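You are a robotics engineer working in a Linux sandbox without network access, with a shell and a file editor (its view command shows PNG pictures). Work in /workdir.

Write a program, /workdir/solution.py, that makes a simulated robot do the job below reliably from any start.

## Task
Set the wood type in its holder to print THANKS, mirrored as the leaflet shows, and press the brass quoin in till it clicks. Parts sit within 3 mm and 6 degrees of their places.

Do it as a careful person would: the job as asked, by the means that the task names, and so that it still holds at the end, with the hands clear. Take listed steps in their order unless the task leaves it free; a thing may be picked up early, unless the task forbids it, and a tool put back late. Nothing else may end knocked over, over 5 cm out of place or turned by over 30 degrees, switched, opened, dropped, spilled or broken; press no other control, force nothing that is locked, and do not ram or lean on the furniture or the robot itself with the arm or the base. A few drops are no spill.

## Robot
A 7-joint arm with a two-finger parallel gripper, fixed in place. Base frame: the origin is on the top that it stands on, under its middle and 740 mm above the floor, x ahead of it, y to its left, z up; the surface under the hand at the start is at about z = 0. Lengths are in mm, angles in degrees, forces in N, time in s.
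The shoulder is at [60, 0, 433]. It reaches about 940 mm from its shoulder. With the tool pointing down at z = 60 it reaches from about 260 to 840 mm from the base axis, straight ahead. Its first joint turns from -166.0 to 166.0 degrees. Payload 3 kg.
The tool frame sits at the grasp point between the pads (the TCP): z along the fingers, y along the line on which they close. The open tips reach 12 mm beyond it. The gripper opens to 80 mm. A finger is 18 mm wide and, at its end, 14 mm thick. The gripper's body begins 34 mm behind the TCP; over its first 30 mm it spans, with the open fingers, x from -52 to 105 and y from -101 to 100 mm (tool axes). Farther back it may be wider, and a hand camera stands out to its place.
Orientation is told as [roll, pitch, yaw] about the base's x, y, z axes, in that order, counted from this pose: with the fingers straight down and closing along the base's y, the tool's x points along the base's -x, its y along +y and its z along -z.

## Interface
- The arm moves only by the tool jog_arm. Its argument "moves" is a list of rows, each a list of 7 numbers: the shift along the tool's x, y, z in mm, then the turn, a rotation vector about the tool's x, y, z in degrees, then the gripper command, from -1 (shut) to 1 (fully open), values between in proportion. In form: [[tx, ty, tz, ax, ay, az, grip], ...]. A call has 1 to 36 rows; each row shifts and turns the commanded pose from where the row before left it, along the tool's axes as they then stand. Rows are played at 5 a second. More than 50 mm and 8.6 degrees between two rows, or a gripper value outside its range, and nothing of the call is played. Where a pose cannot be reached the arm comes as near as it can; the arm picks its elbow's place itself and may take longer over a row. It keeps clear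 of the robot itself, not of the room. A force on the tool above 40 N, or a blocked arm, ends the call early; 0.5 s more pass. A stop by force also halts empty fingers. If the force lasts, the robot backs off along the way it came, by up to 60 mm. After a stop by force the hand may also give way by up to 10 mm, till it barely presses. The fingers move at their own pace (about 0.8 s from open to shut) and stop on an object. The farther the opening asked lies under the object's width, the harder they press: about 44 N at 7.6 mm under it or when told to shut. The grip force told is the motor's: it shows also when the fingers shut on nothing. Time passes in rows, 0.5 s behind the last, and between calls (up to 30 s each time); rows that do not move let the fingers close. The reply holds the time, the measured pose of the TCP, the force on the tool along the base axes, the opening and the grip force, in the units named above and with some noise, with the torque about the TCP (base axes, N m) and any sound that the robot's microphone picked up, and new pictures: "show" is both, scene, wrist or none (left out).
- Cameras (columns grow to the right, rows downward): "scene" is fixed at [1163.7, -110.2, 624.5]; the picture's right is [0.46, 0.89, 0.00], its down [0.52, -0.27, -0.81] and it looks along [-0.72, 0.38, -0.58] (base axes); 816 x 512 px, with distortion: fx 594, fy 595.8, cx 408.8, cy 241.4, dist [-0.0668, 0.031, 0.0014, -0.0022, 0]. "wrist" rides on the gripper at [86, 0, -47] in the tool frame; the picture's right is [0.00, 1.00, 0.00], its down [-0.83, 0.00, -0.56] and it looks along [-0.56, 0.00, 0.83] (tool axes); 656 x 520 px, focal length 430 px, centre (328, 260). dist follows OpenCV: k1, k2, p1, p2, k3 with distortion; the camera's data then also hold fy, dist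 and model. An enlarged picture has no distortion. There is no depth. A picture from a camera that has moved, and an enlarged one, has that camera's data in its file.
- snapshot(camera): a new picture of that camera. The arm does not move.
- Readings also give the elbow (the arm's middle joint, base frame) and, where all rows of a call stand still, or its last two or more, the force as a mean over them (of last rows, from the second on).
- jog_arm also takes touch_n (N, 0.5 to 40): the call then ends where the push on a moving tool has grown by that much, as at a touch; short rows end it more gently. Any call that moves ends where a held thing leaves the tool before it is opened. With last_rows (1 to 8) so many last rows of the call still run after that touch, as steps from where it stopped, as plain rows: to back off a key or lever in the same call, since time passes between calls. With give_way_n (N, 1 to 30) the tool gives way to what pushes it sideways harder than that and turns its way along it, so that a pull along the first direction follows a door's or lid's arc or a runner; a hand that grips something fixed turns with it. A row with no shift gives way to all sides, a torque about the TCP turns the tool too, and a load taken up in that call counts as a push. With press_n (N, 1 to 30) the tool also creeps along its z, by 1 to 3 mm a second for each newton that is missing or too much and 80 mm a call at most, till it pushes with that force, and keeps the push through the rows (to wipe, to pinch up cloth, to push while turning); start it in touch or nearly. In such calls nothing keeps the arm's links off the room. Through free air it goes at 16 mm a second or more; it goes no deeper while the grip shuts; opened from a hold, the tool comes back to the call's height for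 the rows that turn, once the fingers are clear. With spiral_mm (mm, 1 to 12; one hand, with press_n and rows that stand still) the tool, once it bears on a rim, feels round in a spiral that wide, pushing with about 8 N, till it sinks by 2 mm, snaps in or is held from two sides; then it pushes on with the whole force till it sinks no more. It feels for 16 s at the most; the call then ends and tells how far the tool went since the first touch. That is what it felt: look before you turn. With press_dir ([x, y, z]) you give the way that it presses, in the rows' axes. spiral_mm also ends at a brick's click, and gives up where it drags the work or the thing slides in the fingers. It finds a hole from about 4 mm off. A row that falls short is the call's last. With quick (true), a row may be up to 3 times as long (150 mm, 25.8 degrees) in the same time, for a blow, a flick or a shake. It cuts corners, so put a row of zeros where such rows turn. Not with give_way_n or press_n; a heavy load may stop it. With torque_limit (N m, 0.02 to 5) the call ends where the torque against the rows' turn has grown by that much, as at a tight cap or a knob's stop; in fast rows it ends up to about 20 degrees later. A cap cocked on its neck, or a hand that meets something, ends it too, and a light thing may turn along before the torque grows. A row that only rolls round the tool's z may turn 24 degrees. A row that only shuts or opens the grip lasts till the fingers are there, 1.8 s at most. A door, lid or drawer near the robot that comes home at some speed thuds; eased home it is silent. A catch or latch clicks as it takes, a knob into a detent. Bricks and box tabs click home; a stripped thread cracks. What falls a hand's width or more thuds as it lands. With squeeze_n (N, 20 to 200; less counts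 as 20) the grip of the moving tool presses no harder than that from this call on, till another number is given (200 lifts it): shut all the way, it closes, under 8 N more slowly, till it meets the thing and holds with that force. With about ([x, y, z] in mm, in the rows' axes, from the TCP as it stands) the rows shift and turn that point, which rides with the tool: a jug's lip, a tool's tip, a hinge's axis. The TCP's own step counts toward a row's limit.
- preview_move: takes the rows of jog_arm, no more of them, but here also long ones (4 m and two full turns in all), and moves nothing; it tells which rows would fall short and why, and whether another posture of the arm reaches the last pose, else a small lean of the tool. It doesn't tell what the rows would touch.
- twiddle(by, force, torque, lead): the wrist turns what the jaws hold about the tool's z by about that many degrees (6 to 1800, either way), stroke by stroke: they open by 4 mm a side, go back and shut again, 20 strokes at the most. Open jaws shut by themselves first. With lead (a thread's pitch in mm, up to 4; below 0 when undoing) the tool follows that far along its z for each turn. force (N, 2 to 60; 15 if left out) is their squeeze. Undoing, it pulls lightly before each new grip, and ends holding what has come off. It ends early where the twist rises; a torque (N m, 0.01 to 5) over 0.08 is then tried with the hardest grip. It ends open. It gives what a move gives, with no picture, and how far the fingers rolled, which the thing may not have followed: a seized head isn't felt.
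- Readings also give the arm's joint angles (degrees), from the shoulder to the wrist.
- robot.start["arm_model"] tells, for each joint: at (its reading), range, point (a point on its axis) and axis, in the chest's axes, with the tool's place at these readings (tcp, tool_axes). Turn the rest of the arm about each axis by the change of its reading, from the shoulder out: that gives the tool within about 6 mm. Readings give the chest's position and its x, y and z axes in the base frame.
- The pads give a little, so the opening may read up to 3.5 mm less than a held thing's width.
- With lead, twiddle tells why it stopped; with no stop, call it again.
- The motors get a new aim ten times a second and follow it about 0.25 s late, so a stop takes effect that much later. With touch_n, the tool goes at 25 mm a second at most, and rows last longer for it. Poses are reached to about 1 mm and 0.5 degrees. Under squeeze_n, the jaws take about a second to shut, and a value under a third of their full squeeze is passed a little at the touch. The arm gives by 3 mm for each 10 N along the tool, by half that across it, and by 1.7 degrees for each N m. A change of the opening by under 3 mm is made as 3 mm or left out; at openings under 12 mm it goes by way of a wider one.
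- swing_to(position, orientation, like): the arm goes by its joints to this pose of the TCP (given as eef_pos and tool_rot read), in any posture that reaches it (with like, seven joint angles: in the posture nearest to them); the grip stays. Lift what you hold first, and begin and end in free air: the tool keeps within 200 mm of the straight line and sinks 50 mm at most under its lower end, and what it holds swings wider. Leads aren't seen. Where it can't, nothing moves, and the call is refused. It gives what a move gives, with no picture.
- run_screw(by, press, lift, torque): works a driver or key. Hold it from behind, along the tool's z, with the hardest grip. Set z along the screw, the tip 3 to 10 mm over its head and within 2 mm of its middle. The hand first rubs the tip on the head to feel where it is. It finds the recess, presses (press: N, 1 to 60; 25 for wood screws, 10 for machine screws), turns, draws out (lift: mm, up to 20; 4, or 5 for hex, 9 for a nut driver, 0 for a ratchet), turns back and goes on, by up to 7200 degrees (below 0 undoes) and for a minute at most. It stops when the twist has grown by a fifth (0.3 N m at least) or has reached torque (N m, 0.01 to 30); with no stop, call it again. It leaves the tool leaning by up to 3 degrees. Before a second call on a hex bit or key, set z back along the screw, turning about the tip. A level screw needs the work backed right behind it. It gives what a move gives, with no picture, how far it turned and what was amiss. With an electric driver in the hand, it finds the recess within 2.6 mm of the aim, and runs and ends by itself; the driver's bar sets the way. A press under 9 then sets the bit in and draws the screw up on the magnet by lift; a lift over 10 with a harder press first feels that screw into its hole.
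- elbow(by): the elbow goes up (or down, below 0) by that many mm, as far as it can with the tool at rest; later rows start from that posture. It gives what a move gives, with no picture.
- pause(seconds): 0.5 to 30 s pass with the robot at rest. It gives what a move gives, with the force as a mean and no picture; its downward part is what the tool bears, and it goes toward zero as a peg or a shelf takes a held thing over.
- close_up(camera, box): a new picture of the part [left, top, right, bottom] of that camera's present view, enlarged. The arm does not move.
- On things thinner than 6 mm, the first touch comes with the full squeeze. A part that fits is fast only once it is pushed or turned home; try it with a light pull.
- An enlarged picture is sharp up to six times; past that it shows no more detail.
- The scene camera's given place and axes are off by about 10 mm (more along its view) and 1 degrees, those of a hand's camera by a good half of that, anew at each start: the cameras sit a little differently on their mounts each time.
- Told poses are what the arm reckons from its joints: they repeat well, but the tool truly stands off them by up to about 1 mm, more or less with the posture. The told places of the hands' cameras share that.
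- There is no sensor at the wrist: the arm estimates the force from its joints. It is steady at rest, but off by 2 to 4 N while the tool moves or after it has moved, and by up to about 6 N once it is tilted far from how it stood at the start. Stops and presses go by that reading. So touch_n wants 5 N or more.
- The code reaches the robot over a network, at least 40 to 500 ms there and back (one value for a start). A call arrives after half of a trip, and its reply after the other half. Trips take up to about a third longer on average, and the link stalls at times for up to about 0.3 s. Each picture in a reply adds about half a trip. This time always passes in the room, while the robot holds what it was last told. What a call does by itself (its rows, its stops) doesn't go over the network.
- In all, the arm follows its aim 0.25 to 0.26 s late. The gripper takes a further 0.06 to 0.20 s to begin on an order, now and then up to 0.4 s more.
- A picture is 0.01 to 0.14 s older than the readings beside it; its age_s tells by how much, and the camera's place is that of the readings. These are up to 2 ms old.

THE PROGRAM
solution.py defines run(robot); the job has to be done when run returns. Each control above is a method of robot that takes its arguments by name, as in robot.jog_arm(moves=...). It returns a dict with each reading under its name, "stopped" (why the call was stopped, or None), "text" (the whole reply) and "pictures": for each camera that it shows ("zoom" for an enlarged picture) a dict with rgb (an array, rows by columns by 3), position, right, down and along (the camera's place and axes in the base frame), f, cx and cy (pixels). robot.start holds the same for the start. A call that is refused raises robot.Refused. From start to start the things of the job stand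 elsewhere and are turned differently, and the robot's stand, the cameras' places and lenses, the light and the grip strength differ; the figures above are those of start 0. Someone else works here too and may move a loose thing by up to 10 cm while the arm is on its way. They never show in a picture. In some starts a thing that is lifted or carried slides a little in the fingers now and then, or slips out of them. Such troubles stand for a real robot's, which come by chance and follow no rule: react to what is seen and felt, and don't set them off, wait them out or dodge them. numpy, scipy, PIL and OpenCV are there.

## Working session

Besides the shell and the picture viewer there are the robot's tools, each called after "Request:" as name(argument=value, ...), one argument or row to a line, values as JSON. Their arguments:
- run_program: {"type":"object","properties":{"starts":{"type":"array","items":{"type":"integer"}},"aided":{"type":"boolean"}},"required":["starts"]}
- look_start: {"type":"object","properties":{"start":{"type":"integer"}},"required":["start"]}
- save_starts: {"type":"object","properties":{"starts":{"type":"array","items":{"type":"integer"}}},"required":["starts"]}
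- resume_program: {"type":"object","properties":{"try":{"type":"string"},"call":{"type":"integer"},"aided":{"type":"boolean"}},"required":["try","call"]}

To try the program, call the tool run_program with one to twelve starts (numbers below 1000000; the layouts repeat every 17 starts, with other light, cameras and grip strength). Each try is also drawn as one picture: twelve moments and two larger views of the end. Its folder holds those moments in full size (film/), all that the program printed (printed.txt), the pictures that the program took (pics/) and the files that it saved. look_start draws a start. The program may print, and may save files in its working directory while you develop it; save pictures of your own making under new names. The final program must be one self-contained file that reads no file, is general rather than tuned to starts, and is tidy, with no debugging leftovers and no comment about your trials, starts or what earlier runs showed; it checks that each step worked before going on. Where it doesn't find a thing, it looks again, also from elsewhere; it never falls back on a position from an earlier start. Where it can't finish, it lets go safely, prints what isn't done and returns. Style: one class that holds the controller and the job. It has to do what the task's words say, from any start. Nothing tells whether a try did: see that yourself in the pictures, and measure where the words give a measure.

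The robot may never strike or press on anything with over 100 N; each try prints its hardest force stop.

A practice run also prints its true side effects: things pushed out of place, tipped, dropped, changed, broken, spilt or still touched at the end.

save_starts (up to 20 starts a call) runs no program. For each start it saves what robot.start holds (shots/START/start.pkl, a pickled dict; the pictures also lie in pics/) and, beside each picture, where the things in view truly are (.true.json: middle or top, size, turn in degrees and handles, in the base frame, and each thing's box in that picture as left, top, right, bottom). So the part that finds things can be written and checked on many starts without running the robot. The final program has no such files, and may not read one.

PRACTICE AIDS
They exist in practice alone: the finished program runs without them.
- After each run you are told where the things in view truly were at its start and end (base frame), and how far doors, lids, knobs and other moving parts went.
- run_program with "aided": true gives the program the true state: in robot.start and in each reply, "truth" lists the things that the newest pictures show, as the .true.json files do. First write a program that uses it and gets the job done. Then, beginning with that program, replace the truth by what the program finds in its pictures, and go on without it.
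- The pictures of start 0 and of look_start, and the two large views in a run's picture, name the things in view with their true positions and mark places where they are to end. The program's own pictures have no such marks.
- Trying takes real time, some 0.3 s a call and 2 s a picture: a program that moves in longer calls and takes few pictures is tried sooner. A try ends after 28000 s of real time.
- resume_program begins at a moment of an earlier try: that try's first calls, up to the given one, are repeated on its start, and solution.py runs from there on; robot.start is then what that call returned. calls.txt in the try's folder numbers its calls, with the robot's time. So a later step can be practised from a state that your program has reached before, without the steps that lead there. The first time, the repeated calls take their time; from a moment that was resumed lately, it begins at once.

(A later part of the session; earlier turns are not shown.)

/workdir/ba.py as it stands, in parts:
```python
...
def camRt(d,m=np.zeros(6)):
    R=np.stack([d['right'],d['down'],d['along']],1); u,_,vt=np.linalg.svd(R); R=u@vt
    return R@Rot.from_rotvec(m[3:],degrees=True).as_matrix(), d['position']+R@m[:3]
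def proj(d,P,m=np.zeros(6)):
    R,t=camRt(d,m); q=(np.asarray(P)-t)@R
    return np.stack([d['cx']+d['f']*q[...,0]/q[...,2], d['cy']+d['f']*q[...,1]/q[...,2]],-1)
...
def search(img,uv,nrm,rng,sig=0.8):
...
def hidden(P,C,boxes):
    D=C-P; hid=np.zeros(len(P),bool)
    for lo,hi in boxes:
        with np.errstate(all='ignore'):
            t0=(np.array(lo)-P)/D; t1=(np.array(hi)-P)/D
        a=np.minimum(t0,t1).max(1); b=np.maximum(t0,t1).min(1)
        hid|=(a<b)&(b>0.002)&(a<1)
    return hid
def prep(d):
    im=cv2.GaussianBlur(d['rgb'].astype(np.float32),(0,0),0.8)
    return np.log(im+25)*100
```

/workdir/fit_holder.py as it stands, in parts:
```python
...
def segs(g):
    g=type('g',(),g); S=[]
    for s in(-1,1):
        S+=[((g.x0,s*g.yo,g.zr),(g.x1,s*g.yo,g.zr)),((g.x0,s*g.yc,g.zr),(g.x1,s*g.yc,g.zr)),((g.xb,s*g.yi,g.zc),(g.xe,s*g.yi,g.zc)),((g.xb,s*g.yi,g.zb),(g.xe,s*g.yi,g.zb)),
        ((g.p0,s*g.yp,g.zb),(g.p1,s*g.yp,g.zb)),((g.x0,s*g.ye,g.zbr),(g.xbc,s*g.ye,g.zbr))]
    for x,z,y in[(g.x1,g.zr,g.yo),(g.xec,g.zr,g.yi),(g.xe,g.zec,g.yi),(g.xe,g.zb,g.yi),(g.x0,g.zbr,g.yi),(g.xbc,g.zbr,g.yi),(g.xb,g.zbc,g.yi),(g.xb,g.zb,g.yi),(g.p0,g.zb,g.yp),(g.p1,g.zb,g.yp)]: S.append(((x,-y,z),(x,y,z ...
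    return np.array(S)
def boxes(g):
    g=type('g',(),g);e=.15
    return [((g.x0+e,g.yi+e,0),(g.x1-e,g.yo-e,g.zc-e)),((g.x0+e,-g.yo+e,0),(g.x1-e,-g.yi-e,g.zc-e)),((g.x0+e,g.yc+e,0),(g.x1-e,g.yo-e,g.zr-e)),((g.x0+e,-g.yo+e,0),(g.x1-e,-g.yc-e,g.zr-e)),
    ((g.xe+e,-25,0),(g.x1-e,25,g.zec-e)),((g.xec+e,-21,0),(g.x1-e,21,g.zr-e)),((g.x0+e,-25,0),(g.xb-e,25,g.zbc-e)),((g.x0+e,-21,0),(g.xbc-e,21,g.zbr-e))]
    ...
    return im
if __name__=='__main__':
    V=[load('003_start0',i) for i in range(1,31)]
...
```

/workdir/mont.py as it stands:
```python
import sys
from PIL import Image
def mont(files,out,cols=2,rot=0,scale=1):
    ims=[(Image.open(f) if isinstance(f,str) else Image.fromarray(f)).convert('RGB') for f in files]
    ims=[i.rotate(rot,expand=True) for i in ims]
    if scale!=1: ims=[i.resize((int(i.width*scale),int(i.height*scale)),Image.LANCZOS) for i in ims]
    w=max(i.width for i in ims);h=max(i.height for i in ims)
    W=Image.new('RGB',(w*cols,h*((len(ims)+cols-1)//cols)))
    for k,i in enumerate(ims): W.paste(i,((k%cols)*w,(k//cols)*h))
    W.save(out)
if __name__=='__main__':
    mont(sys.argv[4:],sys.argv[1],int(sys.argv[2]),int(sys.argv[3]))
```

View /tmp/a.png

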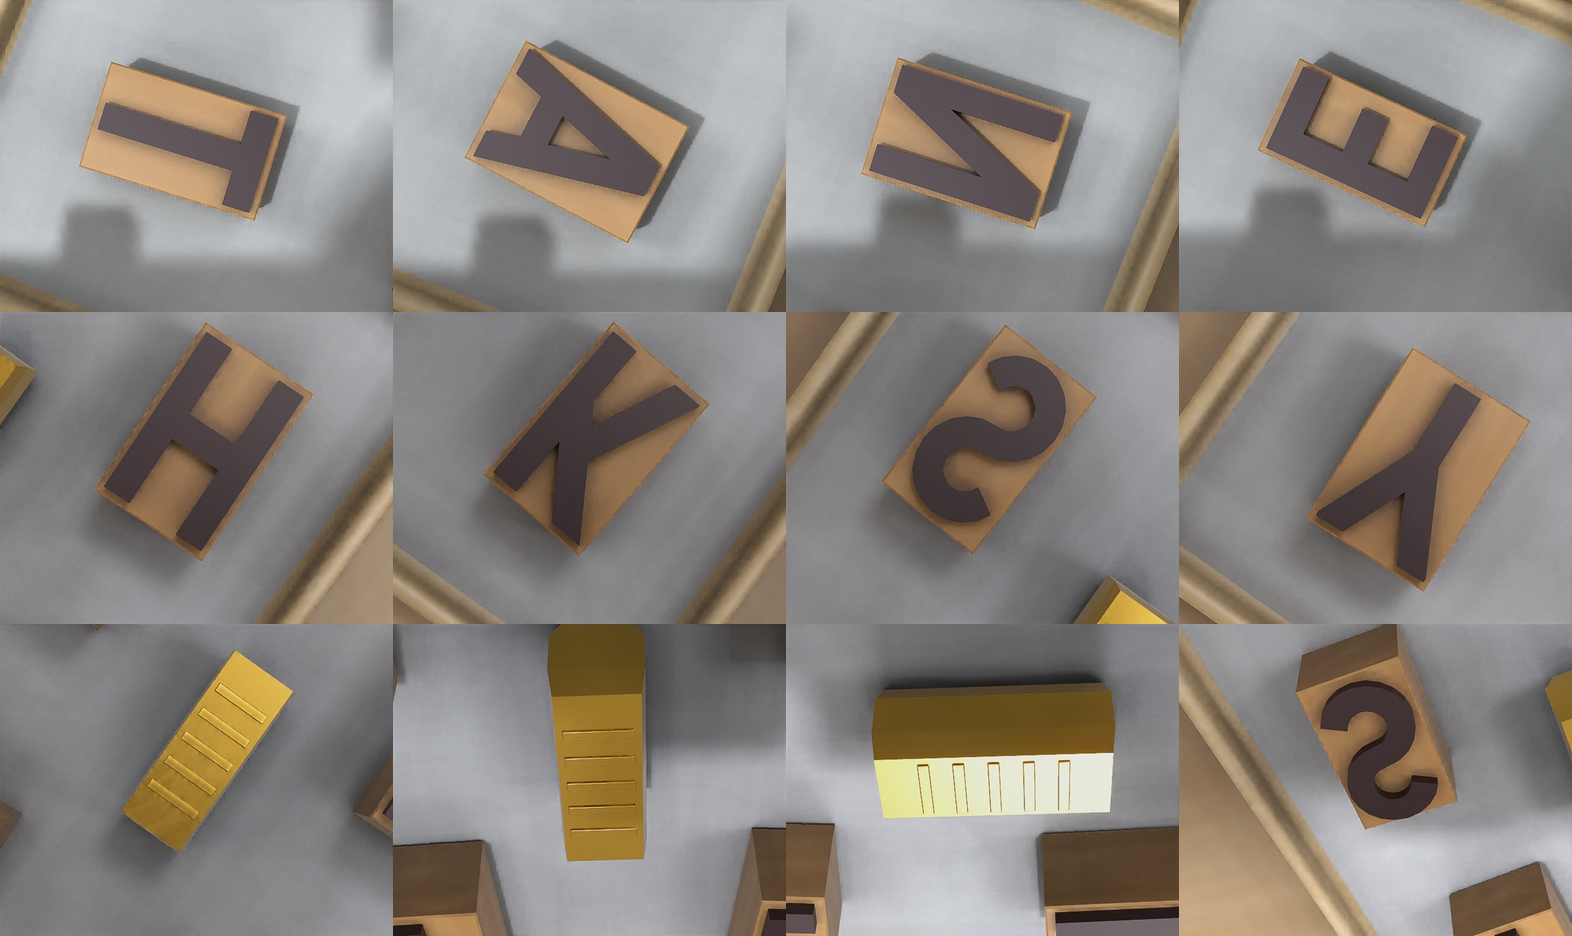

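View /tmp/b.png

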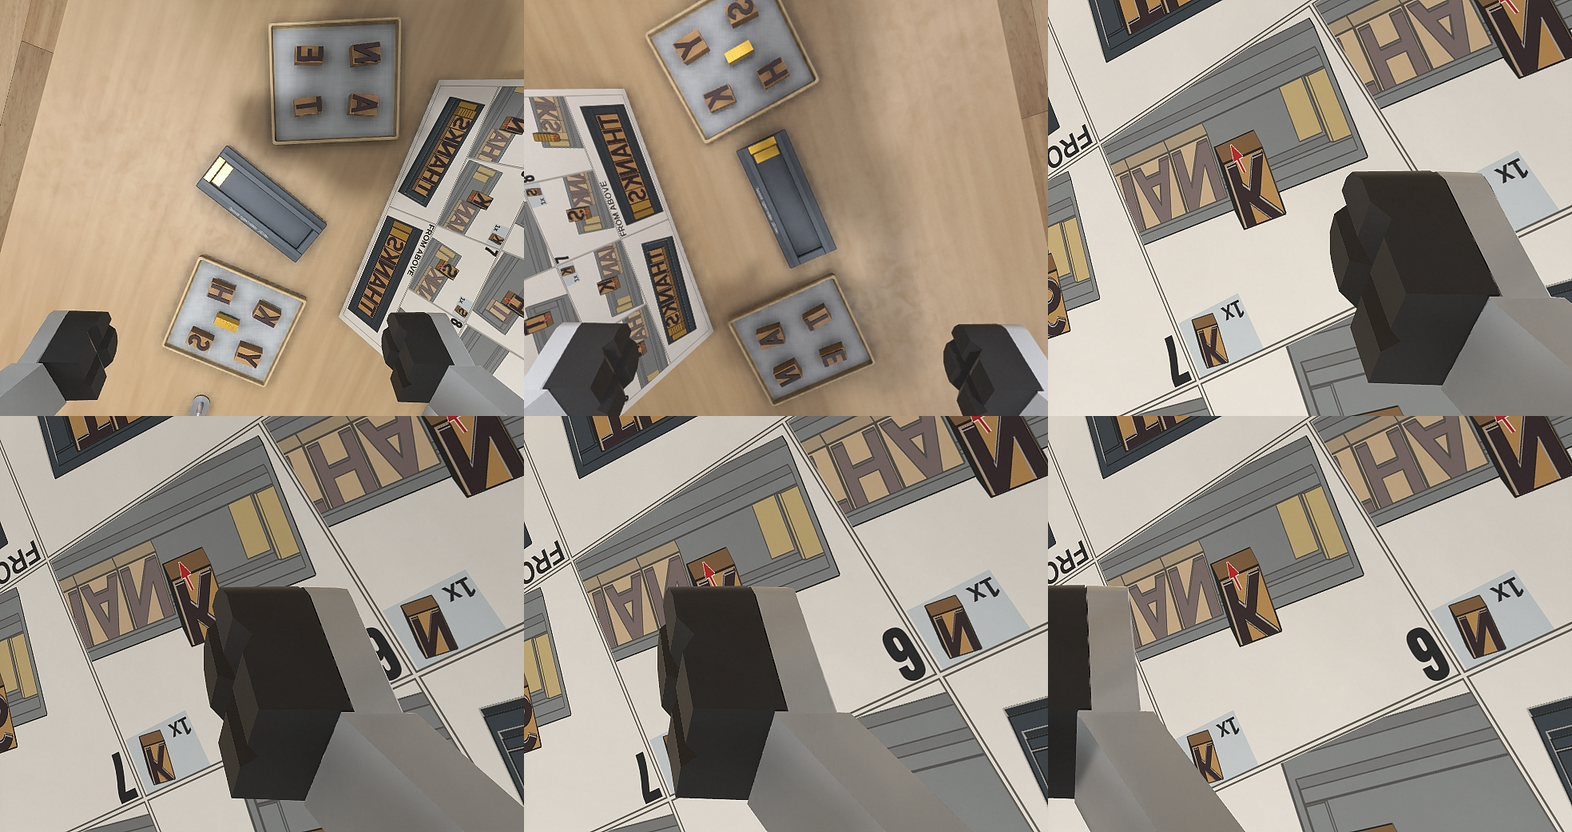

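```bash
mkdir -p /workdir/src; cd /workdir; cat > src/a_geo.py <<'EOF'
# ---------------------------------------------------------------- geometry
def frame(x=0.0, y=0.0, z=0.0, yaw=0.0, pitch=0.0, roll=0.0):
    """A pose as a 4 x 4 matrix."""
    pose = np.eye(4)
    pose[:3, :3] = Rotation.from_euler("xyz", [roll, pitch, yaw], degrees=True).as_matrix()
    pose[:3, 3] = x, y, z
    return pose


def nudge(step):
    """The pose of a shift (three numbers) and a rotation vector (three more)."""
    pose = frame(*step[:3])
    pose[:3, :3] = Rotation.from_rotvec(step[3:], degrees=True).as_matrix()
    return pose


def between(a, b):
    """Shift and rotation vector from pose a to pose b, in the axes of a."""
    rel = inv(a) @ b
    return np.r_[rel[:3, 3], Rotation.from_matrix(rel[:3, :3]).as_rotvec(degrees=True)]


def apply(pose, points):
    return np.asarray(points, float) @ pose[:3, :3].T + pose[:3, 3]


def heading(pose):
    return np.degrees(np.arctan2(pose[1, 0], pose[0, 0]))


def wrap(angle):
    return (angle + 180.0) % 360.0 - 180.0


def corners(box):
    return np.array(list(itertools.product(*zip(*box))), float)


def rectangle(x0, x1, y0, y1):
    return [(x0, y0), (x1, y0), (x1, y1), (x0, y1)]
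EOF
cat > dev.py <<'EOF'
import itertools, pickle, glob, json
import numpy as np, cv2
from numpy.linalg import inv, norm
from scipy.spatial.transform import Rotation
from scipy.optimize import least_squares
from mont import mont
exec(open('/workdir/src/a_geo.py').read())
def load(run,i): return pickle.load(open(glob.glob(f'/workdir/runs/{run}/{i:03d}_*.pkl')[0],'rb'))
EOF
cat > cal0.py <<'EOF'
from dev import *
from ba import camRt,proj,search,hidden,prep,Rz
import fit_holder as F
G=dict(zb=12.,zr=21.,yo=30.25,yc=22.75,yi=21.25,zc=19.5,x1=101.2,xec=90.7,xe=89.2,zec=19.5,x0=-101.2,xbc=-90.7,xb=-89.2,zbc=19.5,p0=-88.1,p1=-73.9,yp=19.1,zbr=21.,ye=21.3)
S=F.segs(G);BX=F.boxes(G)
si=np.repeat(np.arange(len(S)),24); t=np.tile(np.linspace(.06,.94,24),len(S))
P0=S[si,0]+t[:,None]*(S[si,1]-S[si,0]); D0=S[si,1]-S[si,0]; D0/=norm(D0,axis=1)[:,None]
def corr(d,T,m,rng):
    C=apply(inv(T),camRt(d,m)[1]); uv=proj(d,apply(T,P0),m); tn=proj(d,apply(T,P0+.1*D0),m)-uv; tn/=norm(tn,axis=1)[:,None]; n=np.stack([-tn[:,1],tn[:,0]],1)
    ok=~hidden(P0,C,BX)&(uv>8).all(1)&(uv<[648,380]).all(1)
    o,st=search(prep(d),uv[ok],n[ok],rng); k=st>1.5
    return P0[ok][k],(uv[ok]+o[:,None]*n[ok])[k],n[ok][k],st[k]
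def calib(run,ids,pose):
    V=[load(run,i) for i in ids]; Cs=[]
    for d in V:
        best=None
        for dx in range(-8,9,2):
          for dy in range(-8,9,2):
            for dz in (-5,0,5):
              T=frame(pose[0]+dx,pose[1]+dy,dz,pose[2]); P,uv,n,st=corr(d,T,np.zeros(6),3); s=np.sqrt(st).sum()
              if best is None or s>best[0]: best=(s,T)
        T=best[1]
        for rng in (5,4,3,3,2,2):
            P,uv,n,st=corr(d,T,np.zeros(6),rng)
            s=least_squares(lambda x:np.r_[((proj(d,apply(T@nudge(x),P))-uv)*n).sum(1),x*.1],np.zeros(6),loss='soft_l1',f_scale=.3); T=T@nudge(s.x)
        print(len(P),np.median(abs(s.fun)).round(2),between(frame(*pose[:2],0,pose[2]),T).round(1)); Cs.append((d,P,uv,n))
    def res(x): return np.r_[np.concatenate([((proj(d,apply(frame(x[0],x[1],0,x[2]),P),x[3:9]+x[9+6*i:15+6*i])-uv)*n).sum(1) for i,(d,P,uv,n) in enumerate(Cs)]),(x[9:].reshape(-1,6)*[1,1,1,8,8,8]).ravel()*1.5]
    s=least_squares(res,np.r_[pose,np.zeros(6+6*len(V))],loss='soft_l1',f_scale=.5); print(s.x[:9].round(2),np.median(abs(s.fun))); print(s.x[9:].reshape(-1,6).round(2))
    return s.x[3:9]
if __name__=='__main__':
    M={'005_start2':calib('005_start2',[3,4,5,6],[501,-200,28]),'005_start5':calib('005_start5',[3,4,5,6],[539,244,51])}
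    pickle.dump(M,open('M.pkl','wb'))
EOF
time python3 cal0.py
```

```text
507 0.21 [-4.2  1.4 -3.3  0.1  0.4 -0.5]
500 0.21 [-1.6  3.7 -4.4 -0.9  0.1 -0.5]
463 0.17 [-3.1 -0.3 -4.1  0.   0.2 -0.5]
497 0.12 [ 0.3 -2.  -3.6  0.5  0.7 -0.3]
[ 5.0104e+02 -1.9868e+02  2.7760e+01  4.2900e+00  2.5600e+00 -3.1000e+00
 -1.5000e-01 -1.4000e-01 -2.4000e-01] 0.2183846645130019
[[-0.02  0.03 -0.16 -0.02  0.04 -0.01]
 [ 0.13 -0.09 -0.31  0.21 -0.03  0.01]
 [-0.75  0.02  0.1   0.    0.22  0.05]
 [ 0.25  0.03  0.46 -0.04 -0.32 -0.05]]
413 0.13 [-4.5  4.8 11.7  0.8  1.3 -0.4]
476 0.24 [ 3.4  8.6  4.8 -1.1 -0.  -0.4]
444 0.45 [-10.9   5.7   2.3  -1.1   3.4  -1. ]
504 0.23 [-6.1 -8.4  8.3 -0.2  1.1 -0.1]
[540.48 249.66  46.88   4.38   5.53  11.3   -1.05  -0.74   3.48] 0.2522525041173279
[[-0.    0.    0.64 -0.05  0.03  0.21]
 [ 1.51  0.32 -4.65  1.61 -0.03 -0.14]
 [-0.28 -5.5  -0.61 -1.81  0.48  0.11]
 [-0.11  0.11  2.26  0.05 -1.63 -0.14]]
real	0m25.037s
user	0m20.528s
sys	0m5.600s
```

```bash
cd /workdir; cat > src/c_shapes.py <<'EOF'
# ---------------------------------------------------------------- edge models
# How brightness and warmth (red over blue) change on crossing an edge outwards.
ANY, BRIGHTER, DARKER = (0.0, 0.0), (1.0, 0.0), (-1.0, 0.0)
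WARMER, COLDER, OFF_INK, OFF_BRASS = (0.5, 0.85), (0.0, -1.0), (0.7, 0.7), (-0.5, -0.85)


def outline(polygon, z, change, side=0, weight=1.0, pitch=2.0, flip=1):
    """Edge samples round a level, counter-clockwise polygon.

    A sample holds its point, tangent, outward direction, the direction from which it is
    seen, the expected change and a weight. side is 1 for the sides that face the camera,
    -1 for the others and 0 for all.
    """
    samples = []
    for a, b in zip(polygon, np.roll(polygon, -1, axis=0)):
        a, b = np.r_[a, z], np.r_[b, z]
        out = np.cross(b - a, (0, 0, 1)) / norm(b - a)
        samples += line(a, b, flip * out, side * out, change, weight, pitch)
    return samples


def line(a, b, out, seen_from, change, weight=1.0, pitch=2.0):
    a, b = np.array(a, float), np.array(b, float)
    count = max(1, round(norm(b - a) / pitch))
    return [np.r_[a + (b - a) * (i + 1) / (count + 1), (b - a) / norm(b - a), out, seen_from,
                  change, weight] for i in range(count)]


def make_shape(samples, solids, hull):
    data = np.array(samples)
    return SimpleNamespace(points=data[:, 0:3], tangent=data[:, 3:6], out=data[:, 6:9],
                           seen_from=data[:, 9:12], change=data[:, 12:14], weight=data[:, 14],
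                           solids=np.array(solids, float), hull=hull)


def holder_shape():
    """x runs from the brass end to the iron end, y towards the letters' heads."""
    def ring(grow):
        return rectangle(-CHANNEL_X - grow, CHANNEL_X + grow, -CHANNEL_Y - grow, CHANNEL_Y + grow)

    x, y, wall = 101.2, 30.25, RAIL_TOP - 1.5
    base = rectangle(-105.2, 105.2, -41.7, 41.7)
    samples = (outline(base, FLOOR - 1.0, WARMER, -1, 0.4, 5)
               + outline(base, 1.0, WARMER, 1, 0.15, 5)
               + outline(rectangle(-x, x, -y, y), RAIL_TOP, ANY, 0, 1, 4)
               + outline(rectangle(-x, x, -y, y), FLOOR, ANY, 1, 0.5, 5)
               + outline(ring(1.5), RAIL_TOP, ANY, 0, 0.5, 5)
               + outline(ring(0), wall, BRIGHTER, -1, 1, 4)
               + outline(ring(0), wall, ANY, 1, 0.5, 4)
               + outline(ring(0), FLOOR, DARKER, -1, 0.7, 4)
               + outline(rectangle(-88.1, -73.9, -19.1, 19.1), FLOOR + 0.1, OFF_BRASS))
    for s in (-1, 1):
        samples += line((-x, s * 21.3, RAIL_TOP), (-90.7, s * 21.3, RAIL_TOP),
                        (0, s, 0), (0, 0, 0), OFF_BRASS)
    solids = []
    for grow, top in ((0.0, wall), (1.5, RAIL_TOP)):
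        for s in (-1, 1):
            solids.append([(-x, s * (CHANNEL_Y + grow), 0), (x, s * y, top)])
            solids.append([(s * (CHANNEL_X + grow), -CHANNEL_Y, 0), (s * x, CHANNEL_Y, top)])
    return make_shape(samples, np.sort(solids, axis=1), [(-105.5, -42, 0), (105.5, 42, RAIL_TOP)])
EOF
cat > src/d_vision.py <<'EOF'
# ---------------------------------------------------------------- pictures
def make_view(picture, mount=np.eye(4)):
    """A pinhole view with brightness and warmth images; mount corrects the camera's told pose."""
    rgb, f = picture["rgb"], picture["f"]
    lens = np.array([[f, 0, picture["cx"] - 0.5],
                     [0, picture.get("fy", f), picture["cy"] - 0.5], [0, 0, 1]])
    if picture.get("dist") is not None:
        rgb = cv2.undistort(rgb, lens, np.array(picture["dist"], float))
    axes = np.column_stack([picture["right"], picture["down"], picture["along"]])
    told = frame(*picture["position"])
    told[:3, :3] = Rotation.from_matrix(axes).as_matrix()
    soft = cv2.GaussianBlur(rgb.astype(np.float32), (0, 0), 0.7) + 12.0
    tones = np.dstack([np.log(soft.mean(axis=2)), np.log(soft[..., 0] / soft[..., 2])])
    return SimpleNamespace(rgb=soft, tones=tones, lens=lens, told=told, pose=told @ mount,
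                           free=np.ones(rgb.shape[:2], np.uint8))


def project(view, points):
    rays = apply(inv(view.pose), points) @ view.lens.T
    return rays[..., :2] / np.maximum(rays[..., 2:], 1.0)


def covered(view, boxes, margin=3):
    """A copy of the view in which the given (pose, box) pairs are masked out."""
    free = view.free.copy()
    for pose, box in boxes:
        pixels = np.clip(project(view, apply(pose, corners(box))), -2e4, 2e4)
        hull = cv2.convexHull(pixels.round().astype(np.int32))
        cv2.fillConvexPoly(free, hull, 0)
        cv2.polylines(free, [hull], True, 0, 2 * margin)
    return SimpleNamespace(**{**vars(view), "free": free})


def is_free(view, pixels):
    height, width = view.free.shape
    u, v = np.clip(pixels, 0, (width - 1, height - 1)).astype(int).T
    return (view.free[v, u] > 0) & (u > 3) & (v > 3) & (u < width - 4) & (v < height - 4)


def probe(view, shape, pose, reach):
    """Edge strength across each visible edge sample, and how the sample moves with the pose."""
    rays = apply(inv(pose), view.pose[:3, 3]) - shape.points
    keep = (rays * shape.seen_from).sum(axis=1) >= 0
    for low, high in shape.solids:
        cuts = (np.array([low + 0.15, high - 0.15])[:, None] - shape.points) / (rays + 1e-9)
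        enter, leave = cuts.min(axis=0).max(axis=1), cuts.max(axis=0).min(axis=1)
        keep &= (enter > leave) | (leave < 0.002)
    keep &= is_free(view, project(view, apply(pose, shape.points)))
    if keep.sum() < 12:
        return None
    points = shape.points[keep]
    pixels = project(view, apply(pose, points))

    def shift(step):
        return project(view, apply(pose, points + 0.1 * step[keep])) - pixels

    along = shift(shape.tangent)
    along /= norm(along, axis=1, keepdims=True) + 1e-9
    across = along[:, ::-1] * (1, -1)
    across *= np.where((across * shift(shape.out)).sum(axis=1, keepdims=True) < 0, -1, 1)
    offsets = np.arange(-reach - 0.5, reach + 0.75, 0.5)
    spots = pixels[:, None] + offsets[:, None] * across[:, None]
    profile = sum(cv2.remap(view.tones, (spots + k * along[:, None]).astype(np.float32), None,
                            cv2.INTER_LINEAR, borderMode=cv2.BORDER_REPLICATE) for k in (-1, 0, 1))
    slope = (profile[:, 2:] - profile[:, :-2]) / 3
    change = shape.change[keep][:, None]
    strength = np.where(change.any(axis=2), (slope * change).sum(axis=2), norm(slope, axis=2))
    moves = np.stack([((project(view, apply(pose @ nudge(0.01 * unit), points)) - pixels)
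                       * across).sum(axis=1) * 100 for unit in np.eye(6)], axis=1)
    return SimpleNamespace(points=points, pixels=pixels, across=across, moves=moves, reach=reach,
                           strength=np.maximum(strength, 0), weight=shape.weight[keep])


def sweep_edges(view, shape, pose, span):
    """The pose on a grid within span (shift and turn) whose edges lie best on the picture's."""
    seen = probe(view, shape, pose, 1)
    if seen is None:
        return pose
    travel = np.sqrt((seen.moves ** 2).mean(axis=0)) * span
    seen = probe(view, shape, pose, int(min(90, (abs(seen.moves) @ span).max() + 3)))
    step = 0.8
    while np.prod(2 * np.ceil(travel / step) + 1) > 25000:
        step *= 1.15
    axes = [np.linspace(-s, s, int(2 * np.ceil(t / step) + 1)) for s, t in zip(span, travel)]
    trials = np.stack(np.meshgrid(*axes), axis=-1).reshape(-1, 6)
    gain = np.tanh(seen.strength / 0.12).astype(np.float32)
    gain = cv2.GaussianBlur(gain, (0, 1), 1.2 * step) * np.sqrt(seen.weight)[:, None]
    scores = np.zeros(len(trials))
    for row, move in zip(gain, seen.moves):
        scores += row[np.clip(2 * (trials @ move + seen.reach) + 0.5, 0, len(row) - 1).astype(int)]
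    return pose @ nudge(trials[scores.argmax()])


def fit_edges(view, shape, guess, span, sigma):
    """Fit a shape's edges to the picture, from a guess that is off by up to span.

    sigma tells how far the guess is trusted. The result's support is the share of the
    visible edges that lie on edges of the picture.
    """
    span, sigma = np.array(span, float), np.array(sigma, float)
    pose = guess
    for part in (1.0, 0.25) if span.any() else ():
        pose = sweep_edges(view, shape, pose, span * part)
    for reach in (5, 4, 3, 3, 2, 2, 2):
        seen = probe(view, shape, pose, reach)
        if seen is None:
            return SimpleNamespace(pose=guess, support=0.0, count=0)
        left, mid, right = seen.strength[:, :-2], seen.strength[:, 1:-1], seen.strength[:, 2:]
        offsets = np.arange(mid.shape[1]) * 0.5 - reach + 0.5
        merit = np.sqrt(mid) * np.exp(-(offsets / reach) ** 2) * ((mid >= left) & (mid > right))
        at = np.arange(len(mid)), merit.argmax(axis=1)
        bend = np.minimum(left[at] - 2 * mid[at] + right[at], -1e-6)
        found = offsets[at[1]] + np.clip(0.25 * (left[at] - right[at]) / bend, -0.5, 0.5)
        clear = np.clip((mid[at] - 0.012) / 0.04, 0, 1) * (merit[at] > 0)
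        drift, step = between(guess, pose), np.zeros(6)
        for _ in range(5):
            miss = found - seen.moves @ step
            weight = seen.weight * clear / (1 + (miss / (0.25 * reach)) ** 2) ** 2
            normal = seen.moves.T @ (seen.moves * weight[:, None]) + np.diag(sigma ** -2)
            step = np.linalg.solve(normal, seen.moves.T @ (weight * found) - drift / sigma ** 2)
        pose = pose @ nudge(step)
    support = np.average((abs(miss) < 1.0) * clear, weights=seen.weight)
    return SimpleNamespace(pose=pose, support=support, count=len(found), view=view, weight=weight,
                           points=seen.points, across=seen.across,
                           pixels=seen.pixels + found[:, None] * seen.across)


def solve_mount(fits):
    """The hand camera's offset from its told pose, from fits of one standing thing."""
    def misses(x):
        thing, out = frame(x[6], x[7], 0, x[8]), []
        for fit, play in zip(fits, x[9:].reshape(-1, 6)):
            view = SimpleNamespace(lens=fit.view.lens, pose=fit.view.told @ nudge(x[:6] + play))
            gap = project(view, apply(thing, fit.points)) - fit.pixels
            out += [(gap * fit.across).sum(axis=1) * np.sqrt(fit.weight), play / ARM_PLAY]
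        return np.concatenate(out + [x[:6] / MOUNT_PLAY])

    last = fits[-1].pose
    start = np.r_[np.zeros(6), last[:2, 3], heading(last), np.zeros(6 * len(fits))]
    x = least_squares(misses, start).x
    strain = abs(x[9:].reshape(-1, 6) / ARM_PLAY).max()
    return nudge(x[:6]), frame(x[6], x[7], 0, x[8]), strain
EOF
cat > src/b_const.py <<'EOF'
CHANNEL_X, CHANNEL_Y, FLOOR, RAIL_TOP = 89.2, 21.25, 12.0, 21.0
ARM_PLAY = np.array([0.4, 0.4, 0.4, 0.08, 0.08, 0.08])
MOUNT_PLAY = np.array([5.0, 5.0, 5.0, 0.7, 0.7, 0.7])
EOF
cat >> dev.py <<'EOF'
from types import SimpleNamespace
np.set_printoptions(suppress=True,linewidth=200)
for _f in sorted(glob.glob('/workdir/src/[b-f]_*.py')): exec(open(_f).read())
def overlay(view,shape,pose,k=1,im=None,col=(255,0,0)):
    if im is None: im=cv2.resize(np.clip(view.rgb-12,0,255).astype(np.uint8),None,fx=k,fy=k,interpolation=cv2.INTER_CUBIC)
    s=probe(view,shape,pose,1)
    if s is not None:
        for u in s.pixels: cv2.circle(im,tuple((((u+.5)*k-.5)*16).astype(int)),10,col,-1,cv2.LINE_AA,4)
    return im
EOF
cat > cal1.py <<'EOF'
from dev import *
import time
HS=holder_shape()
def calib(run,ids,pose):
    fits=[];mount=np.eye(4);T=frame(pose[0],pose[1],0,pose[2]); ims=[]
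    for n,i in enumerate(ids):
        t=time.time(); v=make_view(load(run,i),mount); v.free[385:,:200]=0; v.free[385:,450:]=0
        f=fit_edges(v,HS,T,(14,14,12,0,0,2),(8,8,8,1,1,2)); fits.append(f); t1=time.time()-t
        mount,T,strain=solve_mount(fits); ims.append(overlay(v,HS,f.pose))
        print(i,round(f.support,2),f.count,between(np.eye(4),mount).round(2),T[:2,3].round(2),heading(T).round(2),strain.round(2),round(t1,2),round(time.time()-t,2))
    return mount,ims
M={}
M['003_start0'],_=calib('003_start0',range(1,30,3),[533,275,-90])
M['005_start2'],_=calib('005_start2',[1,3,4,5,6],[501,-200,28]); M['005_start5'],ims=calib('005_start5',[1,3,4,5,6],[539,244,51])
pickle.dump(M,open('M.pkl','wb'))
EOF
python3 cal1.py
```

```text
1 0.94 600 [ 0.   -0.   -3.33 -0.35  0.13 -0.  ] [530.27 278.14] -90.62 0.06 0.29 0.33
4 0.79 584 [ 0.01  3.06 -3.33 -0.27  0.15 -0.04] [532.93 278.37] -90.6 0.29 0.23 0.29
7 0.85 607 [-3.64  2.86 -3.42 -0.27  0.02 -0.23] [532.73 274.13] -90.41 0.45 0.23 0.32
10 0.8 595 [-3.83  2.03 -3.41 -0.45  0.04 -0.19] [532.47 274.04] -90.45 0.68 0.28 0.42
13 0.82 604 [-3.94  1.99 -3.46 -0.46  0.1  -0.28] [532.48 274.2 ] -90.35 0.52 0.2 0.43
16 0.87 607 [-4.07  1.93 -3.39 -0.48  0.16 -0.14] [532.54 274.27] -90.47 0.83 0.26 0.53
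19 0.81 607 [-4.02  1.92 -3.43 -0.47  0.15 -0.15] [532.55 274.23] -90.45 0.9 0.2 0.61
22 0.85 607 [-4.29  1.88 -3.43 -0.46  0.2  -0.03] [532.42 274.28] -90.56 0.91 0.22 0.66
25 0.9 614 [-4.17  1.84 -3.41 -0.47  0.2  -0.04] [532.5  274.34] -90.55 0.79 0.26 0.81
28 0.83 621 [-4.12  1.9  -3.43 -0.45  0.18 -0.03] [532.5  274.33] -90.56 0.79 0.23 0.93
1 0.84 621 [-0.    0.24 -1.48 -0.35 -0.25 -0.04] [ 499.64 -202.73] 27.5 0.06 0.15 0.18
3 0.96 601 [ 0.1  -2.12 -3.12 -0.07 -0.27 -0.06] [ 494.46 -200.85] 27.55 0.33 0.2 0.27
4 0.91 607 [ 3.88  3.06 -2.56 -0.01 -0.18  0.57] [ 500.86 -198.83] 26.93 1.47 0.23 0.32
5 0.92 599 [ 4.25  3.3  -2.65 -0.03 -0.21  0.32] [ 501.17 -199.07] 27.18 1.48 0.22 0.36
6 0.92 607 [ 4.27  2.79 -2.82 -0.08 -0.25  0.1 ] [ 500.87 -198.88] 27.4 1.84 0.24 0.43
1 0.75 581 [-0.02 -1.29  7.88 -0.14 -0.02 -0.  ] [528.24 243.07] 50.62 0.13 0.14 0.17
3 0.92 592 [-0.03  3.12 10.97 -0.72 -0.35  0.05] [538.5 244.8] 50.52 0.49 0.25 0.31
4 0.9 600 [-0.22  3.94 10.98 -0.58 -0.37 -0.12] [538.73 244.59] 50.7 0.55 0.22 0.32
5 0.9 608 [-0.32  3.45 11.03 -0.66 -0.35  0.3 ] [538.62 244.66] 50.27 0.58 0.28 0.44
6 0.9 607 [-0.38  3.75 11.15 -0.63 -0.39  0.24] [538.83 244.48] 50.33 0.58 0.23 0.42
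```

```bash
cd /workdir; cat > glyph0.py <<'EOF'
from dev import *
M=pickle.load(open('M.pkl','rb'))
L=dict(T=('005_start2',8,[387,-71,-17],25),A=('005_start2',12,[420,7,-28],30),N=('005_start2',16,[352,38,-18],28),E=('005_start2',20,[319,-41,-25],23),
H=('005_start5',8,[377,138,-123],27),K=('005_start5',12,[445,83,-130],26),S=('005_start5',16,[322,60,-128],24),Y=('005_start5',24,[398,15,-122],28))
def rect(v,T,hw,hh,k):
    xs,ys=np.meshgrid((np.arange(2*hw*k)+.5)/k-hw,hh-(np.arange(2*hh*k)+.5)/k)
    uv=project(v,apply(T,np.dstack([xs,ys,0*xs]))).astype(np.float32)
    return cv2.remap(v.rgb-12,uv,None,cv2.INTER_CUBIC)
ims=[];out={}
for n,(run,i,p,w) in L.items():
    v=make_view(load(run,i),M[run]); T=frame(p[0],p[1],26,p[2])
    for it in range(3):
        sh=make_shape(outline(rectangle(-w/2,w/2,-21,21),0,COLDER),np.zeros((0,2,3)),None)
        f=fit_edges(v,sh,T,(3,3,0,0,0,2) if it==0 else (0,)*6,(5,5,3,.01,.01,5)); T=f.pose
        # width from residuals
        side=abs(abs(f.points[:,0])-w/2)<1e-6; r=((f.pixels-project(v,apply(T,f.points)))*f.across).sum(1)/9.5
        w=w+2*(np.median(r[side])-np.median(r[~side])*w/42)
    im=rect(v,T@frame(z=3),17,23,12); print(n,T[:3,3].round(2),heading(T).round(1),round(w,2),round(f.support,2))
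    wv=np.log(im[...,0]+12)-np.log(im[...,2]+12); R=im[...,0]
    xs,ys=np.meshgrid((np.arange(34*12)+.5)/12-17,23-(np.arange(46*12)+.5)/12)
    ins=(abs(xs)<w/2-.1)&(abs(ys)<20.9); lo,hi=np.percentile(wv[ins],[15,85])
    m=((wv<(lo+hi)/2)&ins&(R<130)).astype(np.uint8); m=cv2.morphologyEx(m,cv2.MORPH_OPEN,np.ones((3,3)))
    cs,_=cv2.findContours(m,cv2.RETR_CCOMP,cv2.CHAIN_APPROX_NONE); im=np.clip(im,0,255).astype(np.uint8).copy()
    for c in cs:
        if cv2.contourArea(c)<500: continue
        a=cv2.approxPolyDP(c,3.5,True); cv2.polylines(im,[a],True,(255,0,0),1)
        print('   ',[(round((x+.5)/12-17,1),round(23-(y+.5)/12,1)) for x,y in a[:,0].tolist()])
    ims.append(im); out[n]=T
pickle.dump(out,open('glyphpose.pkl','wb'))
mont(ims,'/tmp/a.png',4,0,.9)
EOF
python3 glyph0.py
```

```text
T [386.64 -70.52  26.07] -17.0 25.02 1.0
    [(-10.6, 18.9), (-11.0, 18.2), (-10.8, 12.8), (-3.3, 12.5), (-3.0, -18.7), (3.0, -19.0), (3.2, 12.2), (3.9, 12.7), (10.9, 12.8), (10.9, 18.7)]
A [419.85   7.71  26.03] -28.0 30.02 1.0
    [(3.5, 18.8), (-3.5, 18.9), (-12.6, -15.1), (-13.2, -19.0), (-7.1, -18.9), (-5.0, -11.8), (4.5, -11.7), (5.1, -12.1), (7.3, -19.0), (13.5, -18.8)]
    [(0.1, 7.9), (3.0, -4.6), (1.5, -5.0), (1.9, -5.3), (-3.3, -5.5), (-2.4, -0.6)]
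N [352.11  37.9   25.81] -18.0 28.02 1.0
    [(-12.3, 18.9), (-12.4, -18.8), (-7.1, -19.0), (-5.8, -18.7), (6.1, 5.0), (5.8, 2.3), (6.3, -4.5), (6.4, -18.8), (12.3, -19.0), (12.4, 18.7), (7.4, 19.0), (5.8, 18.6), (-3.9, -0.7), (-4.6, -1.0), (-4.9, -1.8), (-4.5, -1.5), (-4.5, -2.0), (-6.0, -5.0), (-6.4, 18.7)]
E [319.03 -40.39  26.08] -25.0 23.09 0.97
    [(-9.7, 18.8), (-9.7, 12.8), (3.2, 12.5), (3.8, 10.7), (3.8, 5.8), (3.3, 4.7), (3.7, 3.7), (2.2, 3.1), (-6.7, 3.0), (-7.0, -1.0), (-6.6, -3.1), (3.2, -3.4), (3.7, -4.5), (3.4, -5.1), (3.8, -6.9), (3.5, -11.6), (3.8, -12.7), (-9.6, -12.8), (-10.0, -13.5), (-9.8, -18.9), (9.9, -19.0), (9.9, 18.7)]
H [377.06 138.13  26.23] -123.7 27.01 1.0
    [(-11.8, 18.8), (-12.0, -18.9), (-5.9, -18.9), (-5.5, -3.6), (-4.7, -3.2), (3.0, -3.1), (5.6, -3.5), (5.8, -18.8), (11.8, -19.0), (11.8, 18.8), (5.9, 18.7), (5.7, 3.4), (4.0, 3.0), (-5.5, 3.1), (-5.9, 18.6)]
K [444.75  83.26  26.33] -130.7 25.45 0.69
    [(-10.8, 18.9), (-1.4, 4.4), (-10.5, -16.8), (-11.1, -19.0), (-4.5, -18.8), (1.1, -5.5), (3.0, -2.0), (5.9, -6.1), (6.0, -18.8), (11.9, -19.0), (12.2, -18.2), (12.0, 18.7), (6.0, 18.7), (5.7, 5.6), (-3.7, 18.9)]
S [321.36  59.64  26.2 ] -128.8 23.83 0.68
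    [(-0.8, 18.9), (-3.9, 18.3), (-6.5, 16.9), (-8.7, 14.8), (-10.0, 12.0), (-4.9, 9.3), (-3.5, 11.1), (-1.5, 12.5), (1.4, 12.3), (2.4, 11.6), (3.9, 9.4), (4.1, 7.8), (3.7, 5.9), (1.5, 3.5), (-3.5, 2.5), (-6.8, 0.9), (-9.1, -1.6), (-10.2, -3.7), (-11.0, -8.6), (-10.5, -11.6), (-9.3, -14.2), (-6.7, -17.0), (-3.5, -18.6), (0.2, -19.0), (2.7, -18.6), (5.5, -17.3), (8.1, -14.9), (9.5, -12.1), (4.0, -9.3), (2.0, -12.0), (-0.3, -12.7), (-1.7, -12.5), (-4.0, -10.7), (-4.6, -9.3), (-4.6, -6.6), (-3.9, -5.1), (-2.2, -3.7), (3.0, -2.6), (6.2, -0.8), (8.4, 1.5), (9.6, 3.9), (10.4, 8.4), (9.5, 12.0), (8.4, 14.3), (6.5, 16.4), (3.2, 18.3)]
Y [398.17  15.75  26.06] -122.7 27.95 0.7
    [(-12.1, 18.9), (-12.1, 17.4), (-2.7, -2.5), (-2.6, -18.8), (3.3, -19.0), (3.6, -18.6), (3.6, -2.8), (12.6, 16.0), (13.4, 18.7), (9.1, 19.0), (7.0, 18.6), (0.5, 5.7), (-5.9, 18.6), (-6.4, 19.0)]/workdir/glyph0.py:19: RuntimeWarning: invalid value encountered in log
  wv=np.log(im[...,0]+12)-np.log(im[...,2]+12); R=im[...,0]
```

View /tmp/a.png

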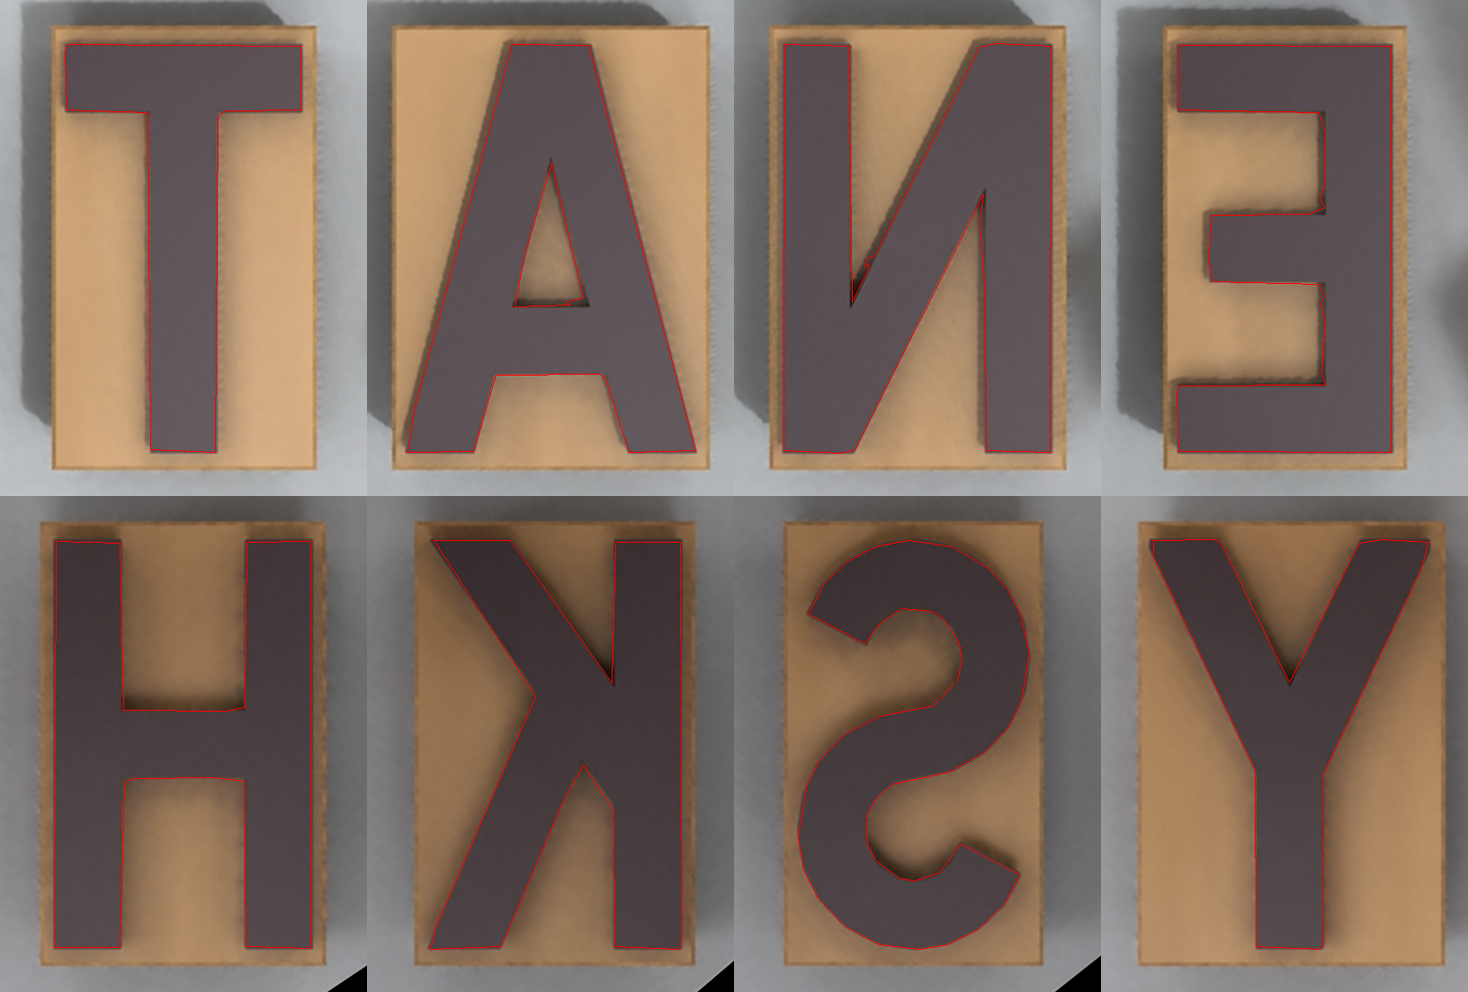

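```bash
cd /workdir; cat > quoin0.py <<'EOF'
from dev import *
M=pickle.load(open('M.pkl','rb'))
ims=[]
for run,i,p in [('005_start5',20,[374,81,-125]),('005_start5',28,[374,81,-125]),('005_start5',30,[374,81,-125]),('003_start0',42,[762,227,8]),('003_start0',45,[762,227,8]),('003_start0',48,[762,227,8])]:
    v=make_view(load(run,i),M[run]); T=frame(p[0],p[1],6,p[2])
    sh=make_shape(outline(rectangle(-8,8,-21,21),20.5,ANY),np.zeros((0,2,3)),None)
    f=fit_edges(v,sh,T,(3,3,0,0,0,2),(5,5,3,.01,.01,5)); print(f.pose[:3,3].round(2),heading(f.pose).round(1),f.support)
    s=outline(rectangle(-8,8,-21,21),20.5,ANY)
    for z,g in((9,0),(4.5,.8),(0,2.0)): s+=outline(rectangle(-8+g,8-g,-21+g,21-g),z,ANY,1)
    im=overlay(v,make_shape(s,np.zeros((0,2,3)),None),f.pose,1.6); c=project(v,apply(f.pose,[0,0,10]))*1.6; x,y=int(np.clip(c[0]-330,0,1050-660)),int(np.clip(c[1]-300,0,832-600))
    ims.append((255*(im[y:y+600,x:x+660]/255.)**.7).astype(np.uint8))
mont(ims,'/tmp/a.png',3,0,.8)
EOF
python3 quoin0.py
```

```text
[374.6   81.77   6.04] -125.6 0.5166024033269235
[374.92  81.75   5.36] -125.7 0.5889401229259013
[374.88  81.98   6.38] -125.8 0.5018398924666488
[761.17 225.76   6.01] 7.9 0.5206215276800353
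[760.96 226.82   5.99] 7.5 0.5009760064329823
[762.12 227.29   4.13] 7.4 0.5200441710490348
```

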